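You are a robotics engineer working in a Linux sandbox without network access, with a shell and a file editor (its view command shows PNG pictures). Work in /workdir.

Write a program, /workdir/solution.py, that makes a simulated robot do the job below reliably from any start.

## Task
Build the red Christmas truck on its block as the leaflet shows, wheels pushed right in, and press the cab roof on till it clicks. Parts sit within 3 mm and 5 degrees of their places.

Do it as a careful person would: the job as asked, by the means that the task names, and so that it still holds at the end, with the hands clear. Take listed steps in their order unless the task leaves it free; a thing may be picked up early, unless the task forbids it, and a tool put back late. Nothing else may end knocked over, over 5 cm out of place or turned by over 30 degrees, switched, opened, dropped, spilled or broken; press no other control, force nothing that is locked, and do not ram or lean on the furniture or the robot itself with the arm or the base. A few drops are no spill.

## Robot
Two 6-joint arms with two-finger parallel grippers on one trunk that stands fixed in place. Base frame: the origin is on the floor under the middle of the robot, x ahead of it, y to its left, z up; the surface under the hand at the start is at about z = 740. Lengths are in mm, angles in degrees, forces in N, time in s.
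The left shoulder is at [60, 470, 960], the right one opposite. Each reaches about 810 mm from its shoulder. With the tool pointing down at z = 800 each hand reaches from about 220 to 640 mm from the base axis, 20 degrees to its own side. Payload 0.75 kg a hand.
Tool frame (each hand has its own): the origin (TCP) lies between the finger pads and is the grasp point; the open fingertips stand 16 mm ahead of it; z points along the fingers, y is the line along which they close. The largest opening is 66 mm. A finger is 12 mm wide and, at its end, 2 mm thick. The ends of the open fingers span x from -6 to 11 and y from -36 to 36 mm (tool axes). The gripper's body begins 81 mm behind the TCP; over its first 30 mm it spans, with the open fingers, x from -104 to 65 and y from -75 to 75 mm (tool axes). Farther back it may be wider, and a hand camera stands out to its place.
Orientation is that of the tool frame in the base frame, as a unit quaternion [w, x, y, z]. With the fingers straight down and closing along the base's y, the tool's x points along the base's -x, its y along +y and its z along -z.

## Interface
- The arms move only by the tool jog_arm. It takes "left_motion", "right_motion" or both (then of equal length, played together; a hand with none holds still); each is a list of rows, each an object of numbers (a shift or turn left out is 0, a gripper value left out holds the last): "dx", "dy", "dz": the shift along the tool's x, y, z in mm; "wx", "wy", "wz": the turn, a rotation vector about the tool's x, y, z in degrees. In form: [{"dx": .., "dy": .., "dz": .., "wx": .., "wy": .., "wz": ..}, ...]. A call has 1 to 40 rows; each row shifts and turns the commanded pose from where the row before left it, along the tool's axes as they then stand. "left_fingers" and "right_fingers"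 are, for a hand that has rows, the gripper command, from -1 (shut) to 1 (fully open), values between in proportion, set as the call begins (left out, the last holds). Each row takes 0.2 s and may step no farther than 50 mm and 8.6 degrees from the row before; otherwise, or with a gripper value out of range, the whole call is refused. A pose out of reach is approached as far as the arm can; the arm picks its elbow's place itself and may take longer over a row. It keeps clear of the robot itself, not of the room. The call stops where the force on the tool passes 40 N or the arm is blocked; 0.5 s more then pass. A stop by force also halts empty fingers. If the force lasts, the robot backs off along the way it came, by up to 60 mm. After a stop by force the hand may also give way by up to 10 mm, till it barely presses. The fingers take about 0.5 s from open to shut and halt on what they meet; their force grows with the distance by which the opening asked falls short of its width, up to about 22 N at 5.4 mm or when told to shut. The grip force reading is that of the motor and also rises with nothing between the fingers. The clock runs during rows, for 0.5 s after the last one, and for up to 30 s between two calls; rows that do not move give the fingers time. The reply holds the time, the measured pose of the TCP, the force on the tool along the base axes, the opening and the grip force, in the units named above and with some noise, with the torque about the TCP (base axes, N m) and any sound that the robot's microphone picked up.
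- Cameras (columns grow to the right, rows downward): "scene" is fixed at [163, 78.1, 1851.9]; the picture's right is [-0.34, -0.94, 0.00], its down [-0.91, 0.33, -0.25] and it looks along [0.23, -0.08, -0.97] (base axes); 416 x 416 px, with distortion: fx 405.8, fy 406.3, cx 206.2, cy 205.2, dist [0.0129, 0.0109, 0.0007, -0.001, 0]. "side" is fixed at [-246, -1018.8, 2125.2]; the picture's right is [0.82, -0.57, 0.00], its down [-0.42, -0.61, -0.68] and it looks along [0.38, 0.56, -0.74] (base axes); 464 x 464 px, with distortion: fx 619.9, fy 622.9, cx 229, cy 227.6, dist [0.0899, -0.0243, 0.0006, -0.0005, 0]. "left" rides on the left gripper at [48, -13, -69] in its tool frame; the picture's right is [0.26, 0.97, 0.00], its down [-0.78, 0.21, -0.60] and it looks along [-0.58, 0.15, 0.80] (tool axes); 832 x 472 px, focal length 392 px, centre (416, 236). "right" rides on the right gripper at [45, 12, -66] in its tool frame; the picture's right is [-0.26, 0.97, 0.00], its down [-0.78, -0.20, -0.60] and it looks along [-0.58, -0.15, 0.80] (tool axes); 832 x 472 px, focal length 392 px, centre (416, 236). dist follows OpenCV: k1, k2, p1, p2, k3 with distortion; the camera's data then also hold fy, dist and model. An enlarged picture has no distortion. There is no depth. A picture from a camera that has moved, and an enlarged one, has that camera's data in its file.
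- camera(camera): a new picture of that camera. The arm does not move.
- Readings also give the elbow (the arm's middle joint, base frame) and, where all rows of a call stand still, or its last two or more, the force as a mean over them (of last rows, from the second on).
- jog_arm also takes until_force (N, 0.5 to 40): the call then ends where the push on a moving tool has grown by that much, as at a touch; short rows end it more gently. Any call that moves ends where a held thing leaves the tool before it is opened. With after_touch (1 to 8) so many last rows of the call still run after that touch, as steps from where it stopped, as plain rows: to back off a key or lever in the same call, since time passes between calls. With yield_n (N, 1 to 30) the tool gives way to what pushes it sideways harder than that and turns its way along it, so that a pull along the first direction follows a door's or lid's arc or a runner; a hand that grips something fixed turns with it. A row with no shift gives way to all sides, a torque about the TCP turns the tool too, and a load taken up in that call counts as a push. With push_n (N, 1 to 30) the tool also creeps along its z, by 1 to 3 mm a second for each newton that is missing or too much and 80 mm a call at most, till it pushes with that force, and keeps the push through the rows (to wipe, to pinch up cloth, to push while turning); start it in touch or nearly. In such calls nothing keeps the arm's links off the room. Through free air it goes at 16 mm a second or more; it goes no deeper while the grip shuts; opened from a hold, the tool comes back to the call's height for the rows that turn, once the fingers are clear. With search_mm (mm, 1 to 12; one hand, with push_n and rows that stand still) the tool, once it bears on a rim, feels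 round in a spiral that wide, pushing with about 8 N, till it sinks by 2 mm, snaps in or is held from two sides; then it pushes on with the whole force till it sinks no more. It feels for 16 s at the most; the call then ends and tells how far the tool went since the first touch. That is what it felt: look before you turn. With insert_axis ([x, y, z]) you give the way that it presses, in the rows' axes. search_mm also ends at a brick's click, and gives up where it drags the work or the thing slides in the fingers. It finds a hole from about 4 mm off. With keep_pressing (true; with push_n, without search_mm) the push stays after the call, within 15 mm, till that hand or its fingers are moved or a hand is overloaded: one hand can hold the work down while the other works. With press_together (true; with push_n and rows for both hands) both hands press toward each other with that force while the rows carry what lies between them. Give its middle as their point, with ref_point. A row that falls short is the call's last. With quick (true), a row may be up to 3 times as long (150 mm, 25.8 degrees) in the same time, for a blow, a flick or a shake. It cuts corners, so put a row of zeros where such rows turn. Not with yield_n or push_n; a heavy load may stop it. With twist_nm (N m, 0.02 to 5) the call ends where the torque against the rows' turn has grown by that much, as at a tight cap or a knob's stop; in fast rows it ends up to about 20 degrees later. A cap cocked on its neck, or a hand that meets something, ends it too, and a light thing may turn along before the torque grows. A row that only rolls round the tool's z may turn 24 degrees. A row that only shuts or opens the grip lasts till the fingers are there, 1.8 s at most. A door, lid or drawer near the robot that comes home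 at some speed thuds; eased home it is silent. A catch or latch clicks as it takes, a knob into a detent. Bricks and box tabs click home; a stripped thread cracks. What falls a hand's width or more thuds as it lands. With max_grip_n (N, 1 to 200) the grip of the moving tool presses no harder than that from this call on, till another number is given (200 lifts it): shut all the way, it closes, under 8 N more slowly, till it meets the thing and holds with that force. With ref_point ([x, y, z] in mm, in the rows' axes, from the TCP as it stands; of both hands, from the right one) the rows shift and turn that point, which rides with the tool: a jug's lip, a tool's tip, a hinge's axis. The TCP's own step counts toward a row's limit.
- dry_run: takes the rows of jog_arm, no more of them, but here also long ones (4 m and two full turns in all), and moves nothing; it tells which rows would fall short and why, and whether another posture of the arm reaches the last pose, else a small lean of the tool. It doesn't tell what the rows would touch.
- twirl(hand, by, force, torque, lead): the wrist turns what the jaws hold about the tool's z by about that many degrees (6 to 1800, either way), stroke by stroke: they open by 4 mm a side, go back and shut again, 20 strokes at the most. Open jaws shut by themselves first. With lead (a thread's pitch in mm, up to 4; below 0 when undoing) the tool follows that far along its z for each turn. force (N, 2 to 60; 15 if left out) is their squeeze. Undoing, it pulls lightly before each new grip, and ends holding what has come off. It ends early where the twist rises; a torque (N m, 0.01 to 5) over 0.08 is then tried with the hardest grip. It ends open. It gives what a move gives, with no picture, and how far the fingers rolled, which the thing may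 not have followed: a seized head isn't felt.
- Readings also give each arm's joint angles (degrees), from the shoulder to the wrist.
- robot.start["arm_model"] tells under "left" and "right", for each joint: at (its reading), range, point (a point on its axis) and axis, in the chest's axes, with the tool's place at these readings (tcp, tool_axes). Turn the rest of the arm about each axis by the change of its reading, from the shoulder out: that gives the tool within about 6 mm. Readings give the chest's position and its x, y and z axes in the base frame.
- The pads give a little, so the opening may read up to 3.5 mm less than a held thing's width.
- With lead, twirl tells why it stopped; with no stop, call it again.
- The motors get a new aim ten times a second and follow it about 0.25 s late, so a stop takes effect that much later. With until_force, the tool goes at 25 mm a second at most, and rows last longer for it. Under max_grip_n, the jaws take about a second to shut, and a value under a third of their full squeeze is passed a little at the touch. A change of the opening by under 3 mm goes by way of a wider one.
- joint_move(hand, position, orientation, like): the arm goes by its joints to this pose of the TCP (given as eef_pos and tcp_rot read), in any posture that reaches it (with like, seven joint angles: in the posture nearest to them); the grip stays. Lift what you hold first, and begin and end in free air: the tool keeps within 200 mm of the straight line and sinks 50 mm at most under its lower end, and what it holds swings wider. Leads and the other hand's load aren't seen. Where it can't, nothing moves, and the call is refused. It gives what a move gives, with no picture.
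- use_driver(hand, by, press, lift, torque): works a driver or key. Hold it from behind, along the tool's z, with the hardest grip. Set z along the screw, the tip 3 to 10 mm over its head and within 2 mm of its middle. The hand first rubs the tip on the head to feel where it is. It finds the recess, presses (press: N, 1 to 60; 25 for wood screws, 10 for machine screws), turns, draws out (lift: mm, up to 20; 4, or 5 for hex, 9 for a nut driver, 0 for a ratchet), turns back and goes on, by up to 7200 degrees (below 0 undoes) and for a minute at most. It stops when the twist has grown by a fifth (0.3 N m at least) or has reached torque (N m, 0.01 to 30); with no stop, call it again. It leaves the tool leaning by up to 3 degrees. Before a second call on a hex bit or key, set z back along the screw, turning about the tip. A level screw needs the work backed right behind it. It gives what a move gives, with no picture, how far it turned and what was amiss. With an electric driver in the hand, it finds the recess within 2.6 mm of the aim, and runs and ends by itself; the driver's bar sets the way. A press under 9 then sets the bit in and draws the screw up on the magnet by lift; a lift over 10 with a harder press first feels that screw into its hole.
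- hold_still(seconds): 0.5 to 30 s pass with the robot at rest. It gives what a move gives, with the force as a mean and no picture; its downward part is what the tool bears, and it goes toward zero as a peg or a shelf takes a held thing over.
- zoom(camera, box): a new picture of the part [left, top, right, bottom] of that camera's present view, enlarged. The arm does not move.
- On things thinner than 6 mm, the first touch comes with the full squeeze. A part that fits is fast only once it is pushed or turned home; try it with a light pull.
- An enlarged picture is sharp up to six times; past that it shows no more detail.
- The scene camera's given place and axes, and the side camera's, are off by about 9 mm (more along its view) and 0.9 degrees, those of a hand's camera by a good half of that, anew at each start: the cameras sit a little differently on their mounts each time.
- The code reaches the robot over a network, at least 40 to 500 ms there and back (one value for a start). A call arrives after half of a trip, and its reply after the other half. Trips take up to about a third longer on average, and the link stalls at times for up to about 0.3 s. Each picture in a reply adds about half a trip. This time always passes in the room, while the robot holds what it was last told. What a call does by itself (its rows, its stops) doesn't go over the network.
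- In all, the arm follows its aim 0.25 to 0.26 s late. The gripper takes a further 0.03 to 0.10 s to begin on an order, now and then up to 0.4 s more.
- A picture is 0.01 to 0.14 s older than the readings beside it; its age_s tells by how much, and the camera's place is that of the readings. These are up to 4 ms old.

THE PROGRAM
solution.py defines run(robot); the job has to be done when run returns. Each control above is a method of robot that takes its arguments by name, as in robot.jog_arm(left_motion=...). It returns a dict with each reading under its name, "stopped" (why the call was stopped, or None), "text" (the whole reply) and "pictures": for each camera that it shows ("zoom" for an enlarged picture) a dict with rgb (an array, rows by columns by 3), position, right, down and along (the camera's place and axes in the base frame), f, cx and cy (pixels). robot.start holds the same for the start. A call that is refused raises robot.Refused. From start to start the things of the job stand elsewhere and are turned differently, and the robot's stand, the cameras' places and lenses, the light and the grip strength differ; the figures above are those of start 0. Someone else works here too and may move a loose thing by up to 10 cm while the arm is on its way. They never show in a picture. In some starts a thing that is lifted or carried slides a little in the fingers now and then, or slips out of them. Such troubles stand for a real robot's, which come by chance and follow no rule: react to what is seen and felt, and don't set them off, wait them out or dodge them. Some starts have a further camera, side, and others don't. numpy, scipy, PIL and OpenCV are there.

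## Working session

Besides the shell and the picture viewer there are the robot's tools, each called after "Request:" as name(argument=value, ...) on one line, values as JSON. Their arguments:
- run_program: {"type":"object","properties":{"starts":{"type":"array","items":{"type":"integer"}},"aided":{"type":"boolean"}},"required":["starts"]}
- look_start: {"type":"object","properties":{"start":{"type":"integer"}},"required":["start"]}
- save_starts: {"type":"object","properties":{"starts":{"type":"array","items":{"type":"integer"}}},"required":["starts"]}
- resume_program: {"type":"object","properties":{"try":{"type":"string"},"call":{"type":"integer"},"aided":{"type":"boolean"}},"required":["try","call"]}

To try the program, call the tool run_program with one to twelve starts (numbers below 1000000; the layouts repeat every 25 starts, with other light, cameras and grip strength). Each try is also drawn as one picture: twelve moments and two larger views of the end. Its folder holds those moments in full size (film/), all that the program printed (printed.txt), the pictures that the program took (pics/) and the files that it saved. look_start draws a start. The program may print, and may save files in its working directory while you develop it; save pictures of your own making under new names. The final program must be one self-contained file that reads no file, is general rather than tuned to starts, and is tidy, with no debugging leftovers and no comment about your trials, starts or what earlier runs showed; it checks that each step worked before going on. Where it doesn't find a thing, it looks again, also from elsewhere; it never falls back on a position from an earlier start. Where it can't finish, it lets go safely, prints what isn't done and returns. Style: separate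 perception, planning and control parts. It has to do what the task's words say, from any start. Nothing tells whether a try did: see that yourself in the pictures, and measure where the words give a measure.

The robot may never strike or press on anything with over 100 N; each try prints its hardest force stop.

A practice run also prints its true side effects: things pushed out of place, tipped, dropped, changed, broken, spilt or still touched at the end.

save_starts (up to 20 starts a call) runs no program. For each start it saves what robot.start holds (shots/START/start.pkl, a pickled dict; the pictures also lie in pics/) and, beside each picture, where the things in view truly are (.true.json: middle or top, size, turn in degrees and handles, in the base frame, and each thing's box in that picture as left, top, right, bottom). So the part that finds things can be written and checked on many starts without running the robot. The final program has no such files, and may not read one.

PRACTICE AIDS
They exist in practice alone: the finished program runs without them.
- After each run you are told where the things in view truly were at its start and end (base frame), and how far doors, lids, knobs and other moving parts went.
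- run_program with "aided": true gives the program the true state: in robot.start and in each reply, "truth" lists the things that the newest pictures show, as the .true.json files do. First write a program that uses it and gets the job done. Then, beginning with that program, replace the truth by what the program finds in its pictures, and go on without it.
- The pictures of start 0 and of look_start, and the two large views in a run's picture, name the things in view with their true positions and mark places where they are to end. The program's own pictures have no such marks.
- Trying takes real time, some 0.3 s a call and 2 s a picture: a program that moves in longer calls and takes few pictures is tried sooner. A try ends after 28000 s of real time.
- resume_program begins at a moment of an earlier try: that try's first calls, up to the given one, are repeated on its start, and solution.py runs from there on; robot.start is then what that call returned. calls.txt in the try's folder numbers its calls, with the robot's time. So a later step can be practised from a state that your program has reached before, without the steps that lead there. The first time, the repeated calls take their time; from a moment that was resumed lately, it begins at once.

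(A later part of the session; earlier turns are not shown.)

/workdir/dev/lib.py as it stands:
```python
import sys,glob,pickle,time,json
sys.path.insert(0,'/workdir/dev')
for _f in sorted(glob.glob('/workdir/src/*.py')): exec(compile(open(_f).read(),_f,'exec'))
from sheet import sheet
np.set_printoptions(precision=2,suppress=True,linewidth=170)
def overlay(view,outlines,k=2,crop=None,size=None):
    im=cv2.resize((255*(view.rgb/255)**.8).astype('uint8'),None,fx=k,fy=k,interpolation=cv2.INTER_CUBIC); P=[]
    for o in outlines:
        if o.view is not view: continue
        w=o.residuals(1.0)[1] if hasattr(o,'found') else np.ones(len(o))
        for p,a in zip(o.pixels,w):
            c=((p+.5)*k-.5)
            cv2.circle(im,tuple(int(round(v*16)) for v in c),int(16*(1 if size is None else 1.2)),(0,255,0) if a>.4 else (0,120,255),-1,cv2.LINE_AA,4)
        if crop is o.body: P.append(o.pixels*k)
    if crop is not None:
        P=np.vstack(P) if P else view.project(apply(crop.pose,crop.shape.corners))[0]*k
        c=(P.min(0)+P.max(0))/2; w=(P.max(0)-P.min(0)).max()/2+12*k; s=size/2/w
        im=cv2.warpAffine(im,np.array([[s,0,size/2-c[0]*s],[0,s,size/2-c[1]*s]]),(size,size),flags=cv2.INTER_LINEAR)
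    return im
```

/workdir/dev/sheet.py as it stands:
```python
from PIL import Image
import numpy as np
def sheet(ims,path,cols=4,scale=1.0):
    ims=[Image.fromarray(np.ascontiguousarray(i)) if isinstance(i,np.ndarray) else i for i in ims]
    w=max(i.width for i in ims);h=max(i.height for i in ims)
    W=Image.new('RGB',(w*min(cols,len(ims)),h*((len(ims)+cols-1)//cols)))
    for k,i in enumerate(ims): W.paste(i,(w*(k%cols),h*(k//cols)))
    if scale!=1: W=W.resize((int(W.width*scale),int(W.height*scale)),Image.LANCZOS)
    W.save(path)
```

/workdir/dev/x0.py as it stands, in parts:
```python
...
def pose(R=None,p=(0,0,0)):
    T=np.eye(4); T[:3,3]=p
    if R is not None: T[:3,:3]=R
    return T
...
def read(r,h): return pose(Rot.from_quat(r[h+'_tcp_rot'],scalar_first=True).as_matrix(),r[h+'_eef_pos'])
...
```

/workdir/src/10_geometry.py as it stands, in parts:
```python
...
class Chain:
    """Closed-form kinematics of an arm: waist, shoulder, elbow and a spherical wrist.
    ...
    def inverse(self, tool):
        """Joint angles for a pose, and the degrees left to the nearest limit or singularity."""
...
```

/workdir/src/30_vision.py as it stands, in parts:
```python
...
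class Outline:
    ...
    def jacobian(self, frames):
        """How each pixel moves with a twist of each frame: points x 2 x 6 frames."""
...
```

Request:
run_program(starts=[10,5])

```text
start 10: the program crashed; ended at 60 s after 42 calls; force stops 0; side effects: none; picture: runs/007_start10/film.png
truly, at the start (base frame, mm): truck wheel middle [340.0, 74.0, 771.0], turned 180.0 degrees; truck wheel middle [471.0, 67.0, 771.0], turned -104.0 degrees; bed side middle [606.0, 53.0, 766.0], turned 168.0 degrees; stake rail middle [609.0, 111.0, 771.0], turned -174.0 degrees; little fir tree middle [662.0, 248.0, 790.0], turned 150.0 degrees; truck wheel middle [340.0, -174.0, 771.0], turned 0.0 degrees; truck wheel middle [420.0, -174.0, 771.0], turned 0.0 degrees; bed side middle [536.0, -164.0, 766.0], turned -27.0 degrees; stake rail middle [372.0, -371.0, 762.0], turned -177.0 degrees; little fir tree middle [636.0, -197.0, 799.0], turned -81.0 degrees; truck hood middle [361.0, 236.0, 768.0], turned 139.0 degrees; truck cab middle [448.0, -271.0, 789.0], turned 88.0 degrees; radiator grille middle [450.0, 195.0, 773.0], turned 0.0 degrees; tailgate middle [520.0, 210.0, 773.0], turned 0.0 degrees; cab roof middle [320.0, -271.0, 756.0], turned -12.0 degrees; truck chassis middle [472.0, -50.0, 781.0], turned 0.0 degrees
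truly, at the end (base frame, mm): truck wheel middle [340.0, 74.0, 771.0], turned 180.0 degrees; truck wheel middle [471.0, 67.0, 771.0], turned -104.0 degrees; bed side middle [606.0, 53.0, 766.0], turned 168.0 degrees; stake rail middle [609.0, 111.0, 771.0], turned -174.0 degrees; little fir tree middle [662.0, 248.0, 790.0], turned 150.0 degrees; truck wheel middle [340.0, -174.0, 771.0], turned 0.0 degrees; truck wheel middle [420.0, -174.0, 771.0], turned 0.0 degrees; bed side middle [536.0, -164.0, 766.0], turned -27.0 degrees; stake rail middle [372.0, -371.0, 762.0], turned -177.0 degrees; little fir tree middle [636.0, -197.0, 799.0], turned -81.0 degrees; truck hood middle [361.0, 236.0, 768.0], turned 139.0 degrees; truck cab middle [448.0, -271.0, 789.0], turned 88.0 degrees; radiator grille middle [450.0, 195.0, 773.0], turned 0.0 degrees; tailgate middle [520.0, 210.0, 773.0], turned 0.0 degrees; cab roof middle [320.0, -271.0, 756.0], turned -12.0 degrees; truck chassis middle [472.0, -50.0, 781.0], turned 0.0 degrees
Traceback (most recent call last):
  File "solution.py", line 24, in run
    go('p',[t,t])
    ~~^^^^^^^^^^^
  File "solution.py", line 16, in go
    r=robot.jog_arm(**k); L.append((tag,np.zeros(6)+dqs[-1],r))
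Refused: row 1 steps farther than a row can; nothing moved

start 5: the program crashed; ended at 63 s after 42 calls; force stops 0; side effects: none; picture: runs/007_start5/film.png
truly, at the start (base frame, mm): truck wheel middle [297.0, 186.0, 771.0], turned -129.0 degrees; truck wheel middle [469.0, 185.0, 771.0], turned -76.0 degrees; bed side middle [567.0, 173.0, 766.0], turned 3.0 degrees; stake rail middle [525.0, 295.0, 775.0], turned 0.0 degrees; little fir tree middle [555.0, 238.0, 799.0], turned 70.0 degrees; truck wheel middle [290.0, -24.0, 771.0], turned 0.0 degrees; truck wheel middle [348.0, -24.0, 771.0], turned -87.0 degrees; bed side middle [500.0, -30.0, 766.0], turned 0.0 degrees; stake rail middle [480.0, -109.0, 771.0], turned -53.0 degrees; little fir tree middle [387.0, -194.0, 799.0], turned 165.0 degrees; truck hood middle [315.0, 322.0, 768.0], turned -27.0 degrees; truck cab middle [381.0, -97.0, 789.0], turned -79.0 degrees; radiator grille middle [400.0, 345.0, 773.0], turned 0.0 degrees; tailgate middle [470.0, 360.0, 773.0], turned 0.0 degrees; cab roof middle [290.0, -140.0, 756.0], turned 0.0 degrees; truck chassis middle [422.0, 100.0, 781.0], turned 0.0 degrees
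truly, at the end (base frame, mm): truck wheel middle [297.0, 186.0, 771.0], turned -129.0 degrees; truck wheel middle [469.0, 185.0, 771.0], turned -76.0 degrees; bed side middle [567.0, 173.0, 766.0], turned 3.0 degrees; stake rail middle [525.0, 295.0, 775.0], turned 0.0 degrees; little fir tree middle [555.0, 238.0, 799.0], turned 70.0 degrees; truck wheel middle [290.0, -24.0, 771.0], turned 0.0 degrees; truck wheel middle [348.0, -24.0, 771.0], turned -87.0 degrees; bed side middle [500.0, -30.0, 766.0], turned 0.0 degrees; stake rail middle [480.0, -109.0, 771.0], turned -53.0 degrees; little fir tree middle [387.0, -194.0, 799.0], turned 165.0 degrees; truck hood middle [315.0, 322.0, 768.0], turned -27.0 degrees; truck cab middle [381.0, -97.0, 789.0], turned -79.0 degrees; radiator grille middle [400.0, 345.0, 773.0], turned 0.0 degrees; tailgate middle [470.0, 360.0, 773.0], turned 0.0 degrees; cab roof middle [290.0, -140.0, 756.0], turned 0.0 degrees; truck chassis middle [422.0, 100.0, 781.0], turned 0.0 degrees
Traceback (most recent call last):
  File "solution.py", line 24, in run
    go('p',[t,t])
    ~~^^^^^^^^^^^
  File "solution.py", line 16, in go
    r=robot.jog_arm(**k); L.append((tag,np.zeros(6)+dqs[-1],r))
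Refused: row 1 steps farther than a row can; nothing moved
```

```bash
cd /workdir && cat > /tmp/t6.py <<'E'
exec(open('/workdir/dev/lib.py').read())
import x0
for s in (10,5):
  S,Q0,L=pickle.load(open(f'runs/007_start{s}/d.pkl','rb'))
  for h,q0 in zip(('left','right'),Q0):
    ch=Chain(S['arm_model'][h],pose([0,0,960])); E=[];TQ=[]
    for tag,d,r in L:
        T=x0.read(r,h); q=ch.inverse(T)[0]; J=ch.jacobian(q); R=T[:3,:3]
        tq=J[:3].T@(R.T@r[h+'_contact_force'])/RAD/1000+J[3:].T@(R.T@r[h+'_torque'])
        E.append(q0+d-q);TQ.append(tq)
        if s==10 and h=='right': print(tag,r['time'],round(d[0],1),q0+d-q,tq)
    E=np.array(E);TQ=np.array(TQ)
    P=np.array([np.polyfit(E[:,j],TQ[:,j],1) for j in range(6)])
    print(s,h,'q',q0,'\n up',E[5:12].mean(0),'down',E[21:25].mean(0),'\n kp',P[:,0],'zero',-P[:,1]/P[:,0],'res deg',((TQ-P[:,1])/P[:,0]-E).std(0))
E
python3 /tmp/t6.py
```

```text
Traceback (most recent call last):
  File "/tmp/t6.py", line 4, in <module>
    S,Q0,L=pickle.load(open(f'runs/007_start{s}/d.pkl','rb'))
                       ~~~~^^^^^^^^^^^^^^^^^^^^^^^^^^^^^^^^^
FileNotFoundError: [Errno 2] No such file or directory: 'runs/007_start10/d.pkl'
```

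```bash
cd /workdir && ls && cat solution.py && cat /tmp/t6.py
```

```text
dev
pics
runs
shots
solution.py
src
start0
import sys; sys.path.insert(0,'/workdir/dev')
import x0,pickle
exec(open('/workdir/src/10_geometry.py').read())
def run(robot):
    S=robot.start; rng=np.random.default_rng(1)
    arms=[x0.Arm(robot,h) for h in ('left','right')]; L=[]
    for a,p,t in zip(arms,([400,150,930],[560,-80,930]),(10,35)):
        a.ch=Chain(S['arm_model'][a.h],pose([0,0,960])); a.jm(a.radial(p,t,30)); a.q0=a.ch.inverse(a.cmd)[0]
    def go(tag,dqs):
        k={}
        for a in arms:
            rows=[]
            for d in dqs:
                T=a.ch.forward(a.q0+d); rows.append(x0.row(a.cmd,T)); a.cmd=T
            k[a.h+'_motion']=rows
        r=robot.jog_arm(**k); L.append((tag,np.zeros(6)+dqs[-1],r))
    sg=np.array([1,1,-1,1,1,1])
    go('s',[-2*sg]*2); go('s',[-1.5*sg,-1*sg])
    for v in list(np.arange(-.8,1.01,.2))+list(np.arange(.8,-1.61,-.2)): go('s',[v*sg])
    for k in range(6): go('w',[-1.6*sg]*8)
    for amp,n,per in ((1.0,8,1),(1.0,8,2),(2.0,8,1)):
        for k in range(4):
            t=rng.uniform(-3,3,6)
            go('p',[t,t])
            go(f'd{amp}{per}',[t+sg*amp*(1-i/n)*(-1)**i for i in range(n) for _ in range(per)]+[t])
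    pickle.dump((S,[a.q0 for a in arms],L),open('d.pkl','wb'))
exec(open('/workdir/dev/lib.py').read())
import x0
for s in (10,5):
  S,Q0,L=pickle.load(open(f'runs/007_start{s}/d.pkl','rb'))
  for h,q0 in zip(('left','right'),Q0):
    ch=Chain(S['arm_model'][h],pose([0,0,960])); E=[];TQ=[]
    for tag,d,r in L:
        T=x0.read(r,h); q=ch.inverse(T)[0]; J=ch.jacobian(q); R=T[:3,:3]
        tq=J[:3].T@(R.T@r[h+'_contact_force'])/RAD/1000+J[3:].T@(R.T@r[h+'_torque'])
        E.append(q0+d-q);TQ.append(tq)
        if s==10 and h=='right': print(tag,r['time'],round(d[0],1),q0+d-q,tq)
    E=np.array(E);TQ=np.array(TQ)
    P=np.array([np.polyfit(E[:,j],TQ[:,j],1) for j in range(6)])
    print(s,h,'q',q0,'\n up',E[5:12].mean(0),'down',E[21:25].mean(0),'\n kp',P[:,0],'zero',-P[:,1]/P[:,0],'res deg',((TQ-P[:,1])/P[:,0]-E).std(0))
```

```bash
cd /workdir && cat src/10_geometry.py src/20_solids.py
```

```text
"""Builds the wooden Christmas truck with two arms.

The file has these parts, in this order: geometry, shapes of the kit, perception, planning,
control, and the job itself. Lengths are in mm and angles in degrees. A pose is a 4 x 4 matrix,
a twist is a shift followed by a rotation vector.
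"""
import os

for _name in ("OMP_NUM_THREADS", "OPENBLAS_NUM_THREADS"):
    os.environ.setdefault(_name, "1")

import itertools

import cv2
import numpy as np
from scipy.spatial import ConvexHull
from scipy.spatial.transform import Rotation

cv2.setNumThreads(1)

# ======================================================================================
# Geometry
# ======================================================================================

RAD = np.pi / 180
X, Y, Z = np.eye(3)
norm = np.linalg.norm


def unit(v):
    v = np.asarray(v, float)
    return v / (norm(v, axis=-1, keepdims=True) + 1e-12)


def rot(vector):
    """Rotation matrix of a rotation vector."""
    return cv2.Rodrigues(np.asarray(vector, float) * RAD)[0]


def rotvec(matrix):
    return Rotation.from_matrix(matrix[..., :3, :3]).as_rotvec(degrees=True)


def pose(position=(0, 0, 0), rotation=None):
    out = np.eye(4)
    out[:3, 3] = position
    if rotation is not None:
        out[:3, :3] = rotation
    return out


def turn(vector):
    return pose(rotation=rot(vector))


def inv(t):
    back = t[:3, :3].T
    return pose(-back @ t[:3, 3], back)


def apply(t, points):
    return np.asarray(points) @ t[:3, :3].T + t[:3, 3]


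def twisted(t, twist):
    """The pose shifted and turned along its own axes."""
    return t @ pose(twist[:3], rot(twist[3:]))


def twist_between(a, b):
    step = inv(a) @ b
    return np.r_[step[:3, 3], rotvec(step)]


def gap(a, b):
    """Distance and angle between two poses."""
    twist = twist_between(a, b)
    return norm(twist[:3]), norm(twist[3:])


def blend(a, b, share):
    return twisted(a, twist_between(a, b) * share)


def angle(a, b):
    return np.arccos(np.clip(np.sum(unit(a) * unit(b), -1), -1, 1)) / RAD


def swing(a, b):
    """The smallest rotation that turns direction a into direction b."""
    axis = np.cross(a, b)
    if norm(axis) < 1e-9:
        axis = np.cross(a, X if abs(a[0]) < 0.9 else Y)
    return rot(unit(axis) * angle(a, b))


def squared_up(matrix):
    u, _, vt = np.linalg.svd(matrix)
    return u @ vt


class Frame:
    """A pose that rides on its parent frame."""

    def __init__(self, local=None, parent=None):
        self.local = np.eye(4) if local is None else local
        self.parent = parent

    @property
    def pose(self):
        return self.local if self.parent is None else self.parent.pose @ self.local

    @pose.setter
    def pose(self, value):
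        self.local = value if self.parent is None else inv(self.parent.pose) @ value

    def attach(self, parent):
        where = self.pose
        self.parent = parent
        self.pose = where

    def rides_on(self, other):
        return self is other or (self.parent is not None and self.parent.rides_on(other))


def rot_y(a):
    c, s, o = np.cos(a), np.sin(a), np.zeros_like(a)
    return np.stack([c, o, s, o, o + 1, o, -s, o, c], -1).reshape(np.shape(a) + (3, 3))


def rot_z(a):
    c, s, o = np.cos(a), np.sin(a), np.zeros_like(a)
    return np.stack([c, -s, o, s, c, o, o, o, o + 1], -1).reshape(np.shape(a) + (3, 3))


class Chain:
    """Closed-form kinematics of an arm: waist, shoulder, elbow and a spherical wrist.

    All joints are at zero when the arm points straight up. The methods take stacks as well.
    """

    def __init__(self, model, chest):
        real = [0, 1, 3, 4, 5, 6]
        point = apply(chest, np.array(model["point"])[real])
        axis = np.array(model["axis"])[real] @ chest[:3, :3].T
        tool = chest @ pose(model["tcp"], squared_up(np.array(model["tool_axes"]).T))
        self.shoulder = point[1]
        self.upper = norm(point[2] - point[1])
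        self.fore = norm(point[4] - point[2])
        self.hand = norm(tool[:3, 3] - point[4])
        self.low, self.high = np.full(6, -np.inf), np.full(6, np.inf)
        self.middle = np.zeros(6)
        joints = self.inverse(tool)[0]
        sense = np.sign(np.sum(self.axes(joints)[1] * axis, 1))
        at = np.array(model["at"])[real]
        ends = joints[:, None] + sense[:, None] * (np.array(model["range"])[real] - at[:, None])
        self.low, self.high = ends.min(1), ends.max(1)
        self.middle = ends.mean(1)

    def _links(self, joints):
        q = np.moveaxis(np.asarray(joints, float) * RAD, -1, 0)
        upper = rot_z(q[0]) @ rot_y(q[1])
        fore = upper @ rot_y(q[2]) @ rot_z(q[3])
        hand = fore @ rot_y(q[4]) @ rot_z(q[5])
        elbow = self.shoulder + self.upper * upper[..., 2]
        wrist = elbow + self.fore * fore[..., 2]
        return upper, fore, hand, elbow, wrist

    def elbow_and_wrist(self, joints):
        return self._links(joints)[3:]

    def forward(self, joints):
        _, _, hand, _, wrist = self._links(joints)
        out = np.zeros(hand.shape[:-2] + (4, 4))
        out[..., :3, :3] = hand
        out[..., :3, 3] = wrist + self.hand * hand[..., 2]
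        out[..., 3, 3] = 1
        return out

    def axes(self, joints):
        """A point on each joint's axis, and its direction."""
        upper, fore, hand, elbow, wrist = self._links(joints)
        return (np.array([self.shoulder, self.shoulder, elbow, wrist, wrist, wrist]),
                np.array([Z, upper[:, 1], upper[:, 1], fore[:, 2], fore[:, 1], hand[:, 2]]))

    def jacobian(self, joints):
        """Twist of the tool, in its own axes, for a degree of each joint."""
        tool = self.forward(joints)
        point, axis = self.axes(joints)
        shift = np.cross(axis, tool[:3, 3] - point) * RAD
        return np.hstack([shift @ tool[:3, :3], axis @ tool[:3, :3]]).T

    def inverse(self, tool):
        """Joint angles for a pose, and the degrees left to the nearest limit or singularity."""
        reach = tool[..., :3, 3] - self.hand * tool[..., :3, 2] - self.shoulder
        flat = np.hypot(reach[..., 0], reach[..., 1])
        cosine = (np.sum(reach ** 2, -1) - self.upper ** 2 - self.fore ** 2) / (
            2 * self.upper * self.fore)
        waist = np.arctan2(reach[..., 1], reach[..., 0])
        elbow = np.arccos(np.clip(cosine, -1, 1))
        lean = np.arctan2(flat, reach[..., 2]) - np.arctan2(
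            self.fore * np.sin(elbow), self.upper + self.fore * np.cos(elbow))
        rest = np.swapaxes(rot_z(waist) @ rot_y(lean + elbow), -1, -2) @ tool[..., :3, :3]
        joints = np.stack([waist, lean, elbow, np.arctan2(rest[..., 1, 2], rest[..., 0, 2]),
                           np.arccos(np.clip(rest[..., 2, 2], -1, 1)),
                           np.arctan2(rest[..., 2, 1], -rest[..., 2, 0])], -1) / RAD
        joints = (joints - self.middle + 180) % 360 - 180 + self.middle
        spare = np.minimum(joints - self.low, self.high - joints).min(-1)
        return joints, np.minimum(spare, np.minimum(joints[..., 2], joints[..., 4]) - 8)


# ======================================================================================
# Shapes
# ======================================================================================

(UNKNOWN, ROBOT, TABLE, BOARD, WOOD, SLATE, TYRE, HOLE, RED, GREEN, BARK, WHITE, GLASS,
 SHADE) = range(14)
COLOURS = np.array([(125, 125, 125), (35, 35, 37), (135, 146, 156), (160, 122, 84),
                    (208, 172, 120), (74, 73, 77), (58, 58, 60), (22, 18, 17), (176, 52, 52),
                    (50, 98, 62), (92, 56, 36), (205, 203, 203), (160, 180, 190),
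                    (85, 50, 22)], np.float32)
EDGE_STEP = 2.0


class Solid:
    """A convex piece: the hull of some corners. A mark is a thin one, painted on a face."""

    def __init__(self, corners, material, face=None):
        hull = ConvexHull(corners)
        self.corners = hull.points[hull.vertices]
        self.material = material
        self.is_mark = face is not None
        _, first = np.unique(np.round(hull.equations, 4) + 0.0, axis=0, return_index=True)
        self.planes = hull.equations[first]
        self.triangles = hull.points[hull.simplices]
        self.triangle_normals = hull.equations[:, :3]
        self.edges = []
        for i, k in zip(*np.nonzero(hull.neighbors > np.arange(len(hull.neighbors))[:, None])):
            n1, n2 = hull.equations[[i, hull.neighbors[i, k]], :3]
            if n1 @ n2 > 0.99999 or (self.is_mark and max(n1 @ face, n2 @ face) < 0.999):
                continue
            a, b = hull.points[np.delete(hull.simplices[i], k)]
            self.edges.append((a, b, face, face, True) if self.is_mark
                              else (a, b, n1, n2, n1 @ n2 < 0.6))

    def distance(self, points):
        """Signed distance; beside an edge it comes out too small."""
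        return (points @ self.planes[:, :3].T + self.planes[:, 3]).max(-1)


def box(centre, size, material, face=None, bevel=0.0):
    signs = np.array(list(itertools.product((-1, 1), repeat=3)))
    half = np.array(size) / 2
    cuts = bevel * (1 - np.eye(3)) if bevel else [0]
    return Solid(np.vstack([centre + signs * (half - cut) for cut in cuts]), material, face)


def lathe(foot, axis, profile, material, face=None, sides=20):
    """A turned piece; the profile lists (height, radius) along the axis."""
    a = np.arange(sides) * 2 * np.pi / sides
    u = np.roll(np.abs(axis), 1)
    ring = np.outer(np.cos(a), u) + np.outer(np.sin(a), np.cross(axis, u))
    return Solid(np.vstack([foot + axis * h + ring * r for h, r in profile]), material, face)


def spot(centre, face, radius, material=HOLE, height=0.05):
    return lathe(centre, face, [(-0.05, radius), (height, radius)], material, face)


def patch(centre, face, size, material=HOLE):
    return box(centre, np.array(size) + 0.1 * np.abs(face), material, face)


class Shape:
    """A union of solids, with points sampled along its edges and over its surface."""

    def __init__(self, solids):
        self.solids = solids
        self.bulk = [solid for solid in solids if not solid.is_mark]
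        self.lows = np.array([solid.corners.min(0) for solid in solids])
        self.highs = np.array([solid.corners.max(0) for solid in solids])
        self.low, self.high = self.lows.min(0), self.highs.max(0)
        self.middle = (self.low + self.high) / 2
        self.radius = norm(self.high - self.low) / 2
        self.corners = np.vstack([solid.corners for solid in self.bulk])
        self._edges = None
        self._skins = {}

    def distance(self, points, but=None):
        out = np.full(len(points), np.inf)
        for solid in self.bulk:
            if solid is not but:
                out = np.minimum(out, solid.distance(points))
        return out

    @property
    def edges(self):
        """Rows of point, tangent, the normals of the two faces, sharpness and length."""
        if self._edges is None:
            self._edges = np.vstack([self._open_edges(solid) for solid in self.solids])
        return self._edges

    def _open_edges(self, solid):
        rows = []
        for a, b, n1, n2, sharp in solid.edges:
            length = norm(b - a)
            count = max(1, round(length / EDGE_STEP + 0.13))
            points = a + np.outer((np.arange(count) + 0.5) / count, b - a)
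            rest = np.concatenate([(b - a) / length, n1, n2, (sharp, length / count)])
            rows.append(np.hstack([points, np.tile(rest, (count, 1))]))
        rows = np.vstack(rows)
        if solid.is_mark:
            return rows
        point, n1, n2 = rows[:, :3], rows[:, 6:9].copy(), rows[:, 9:12].copy()
        keep = self.distance(point, solid) > -0.1
        for own, other, columns in ((n1, n2, slice(6, 9)), (n2, n1, slice(9, 12))):
            inward = unit(own * np.sum(own * other, 1, keepdims=True) - other)
            buried = self.distance(point + 0.1 * own + 0.3 * inward, solid) < 0
            crease = self.distance(point + 0.3 * own + 0.6 * other, solid) < 0
            keep &= ~buried | crease
            rows[buried, columns] = other[buried]
        return rows[keep]

    def skin(self, step):
        """Points about a step apart on the surface, with their normals and materials."""
        if step not in self._skins:
            random, rows = np.random.default_rng(0), []
            for solid in self.bulk:
                a, b, c = solid.triangles.transpose(1, 0, 2)
                area = norm(np.cross(b - a, c - a), axis=1) / 2
                pick = random.choice(len(area), int(5 * area.sum() / step ** 2) + 1,
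                                     p=area / area.sum())
                points = np.einsum("nk,nkd->nd", random.dirichlet(np.ones(3), len(pick)),
                                   solid.triangles[pick])
                normals = solid.triangle_normals[pick]
                bare = self.distance(points + 0.2 * normals, solid) > 0
                rows.append(np.c_[points, normals, np.full(len(pick), solid.material)][bare])
            rows = np.vstack(rows)
            cells = np.floor((rows[:, :3] + 0.71 * step * rows[:, 3:6]) / step).astype(int)
            rows = rows[np.unique(cells @ (1, 1000, 1000000), return_index=True)[1]]
            for solid in self.solids:
                if solid.is_mark:
                    rows[solid.distance(rows[:, :3]) < 0.01, 6] = solid.material
            self._skins[step] = rows[:, :3], rows[:, 3:6], rows[:, 6].astype(int)
        return self._skins[step]

    def cast(self, origin, rays):
        """For each ray from the origin: how far it runs, and the material and normal met."""
        depth = np.full(len(rays), np.inf)
        material, normal = np.zeros(len(rays), int), np.zeros((len(rays), 3))
        slope = 1 / np.where(np.abs(rays) < 1e-9, 1e-9, rays)
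        near, far = 0, np.inf
        for k in range(3):
            a = np.outer(self.lows[:, k] - origin[k], slope[:, k])
            b = np.outer(self.highs[:, k] - origin[k], slope[:, k])
            near, far = np.maximum(near, np.minimum(a, b)), np.minimum(far, np.maximum(a, b))
        for solid, entry, crossing in zip(self.solids, near, near <= far):
            which = np.flatnonzero(crossing & (entry < depth))
            if not len(which):
                continue
            rate = rays[which] @ solid.planes[:, :3].T
            rate[rate == 0] = 1e-12
            reach = -(solid.planes[:, :3] @ origin + solid.planes[:, 3]) / rate
            entering = np.where(rate < 0, reach, -np.inf)
            face = entering.argmax(1)
            enter = entering[np.arange(len(which)), face]
            leave = np.where(rate > 0, reach, np.inf).min(1)
            hit = (enter > 0) & (enter <= leave) & (enter < depth[which])
            which = which[hit]
            depth[which], material[which] = enter[hit], solid.material
            normal[which] = solid.planes[face[hit], :3]
        return depth, material, normal


class Body(Frame):
    def __init__(self, name, shape, local=None, parent=None):
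        super().__init__(local, parent)
        self.name = name
        self.shape = shape

    @property
    def middle(self):
        return apply(self.pose, self.shape.middle)


def cast(bodies, origin, rays):
    """Depth, material, normal and index of the body that each unit ray meets first."""
    depth = np.full(len(rays), 1e4)
    material, normal = np.zeros(len(rays), int), np.tile(Z, (len(rays), 1))
    owner = np.full(len(rays), -1)
    for index, body in enumerate(bodies):
        where = body.pose
        offset = apply(where, body.shape.middle) - origin
        outside = offset @ offset - body.shape.radius ** 2
        which = np.flatnonzero(rays @ offset > (np.sqrt(outside) if outside > 0 else -np.inf))
        if len(which):
            d, m, n = body.shape.cast(apply(inv(where), origin), rays[which] @ where[:3, :3])
            hit = d < depth[which]
            which = which[hit]
            depth[which], material[which], owner[which] = d[hit], m[hit], index
            normal[which] = n[hit] @ where[:3, :3].T
    return depth, material, normal, owner
```

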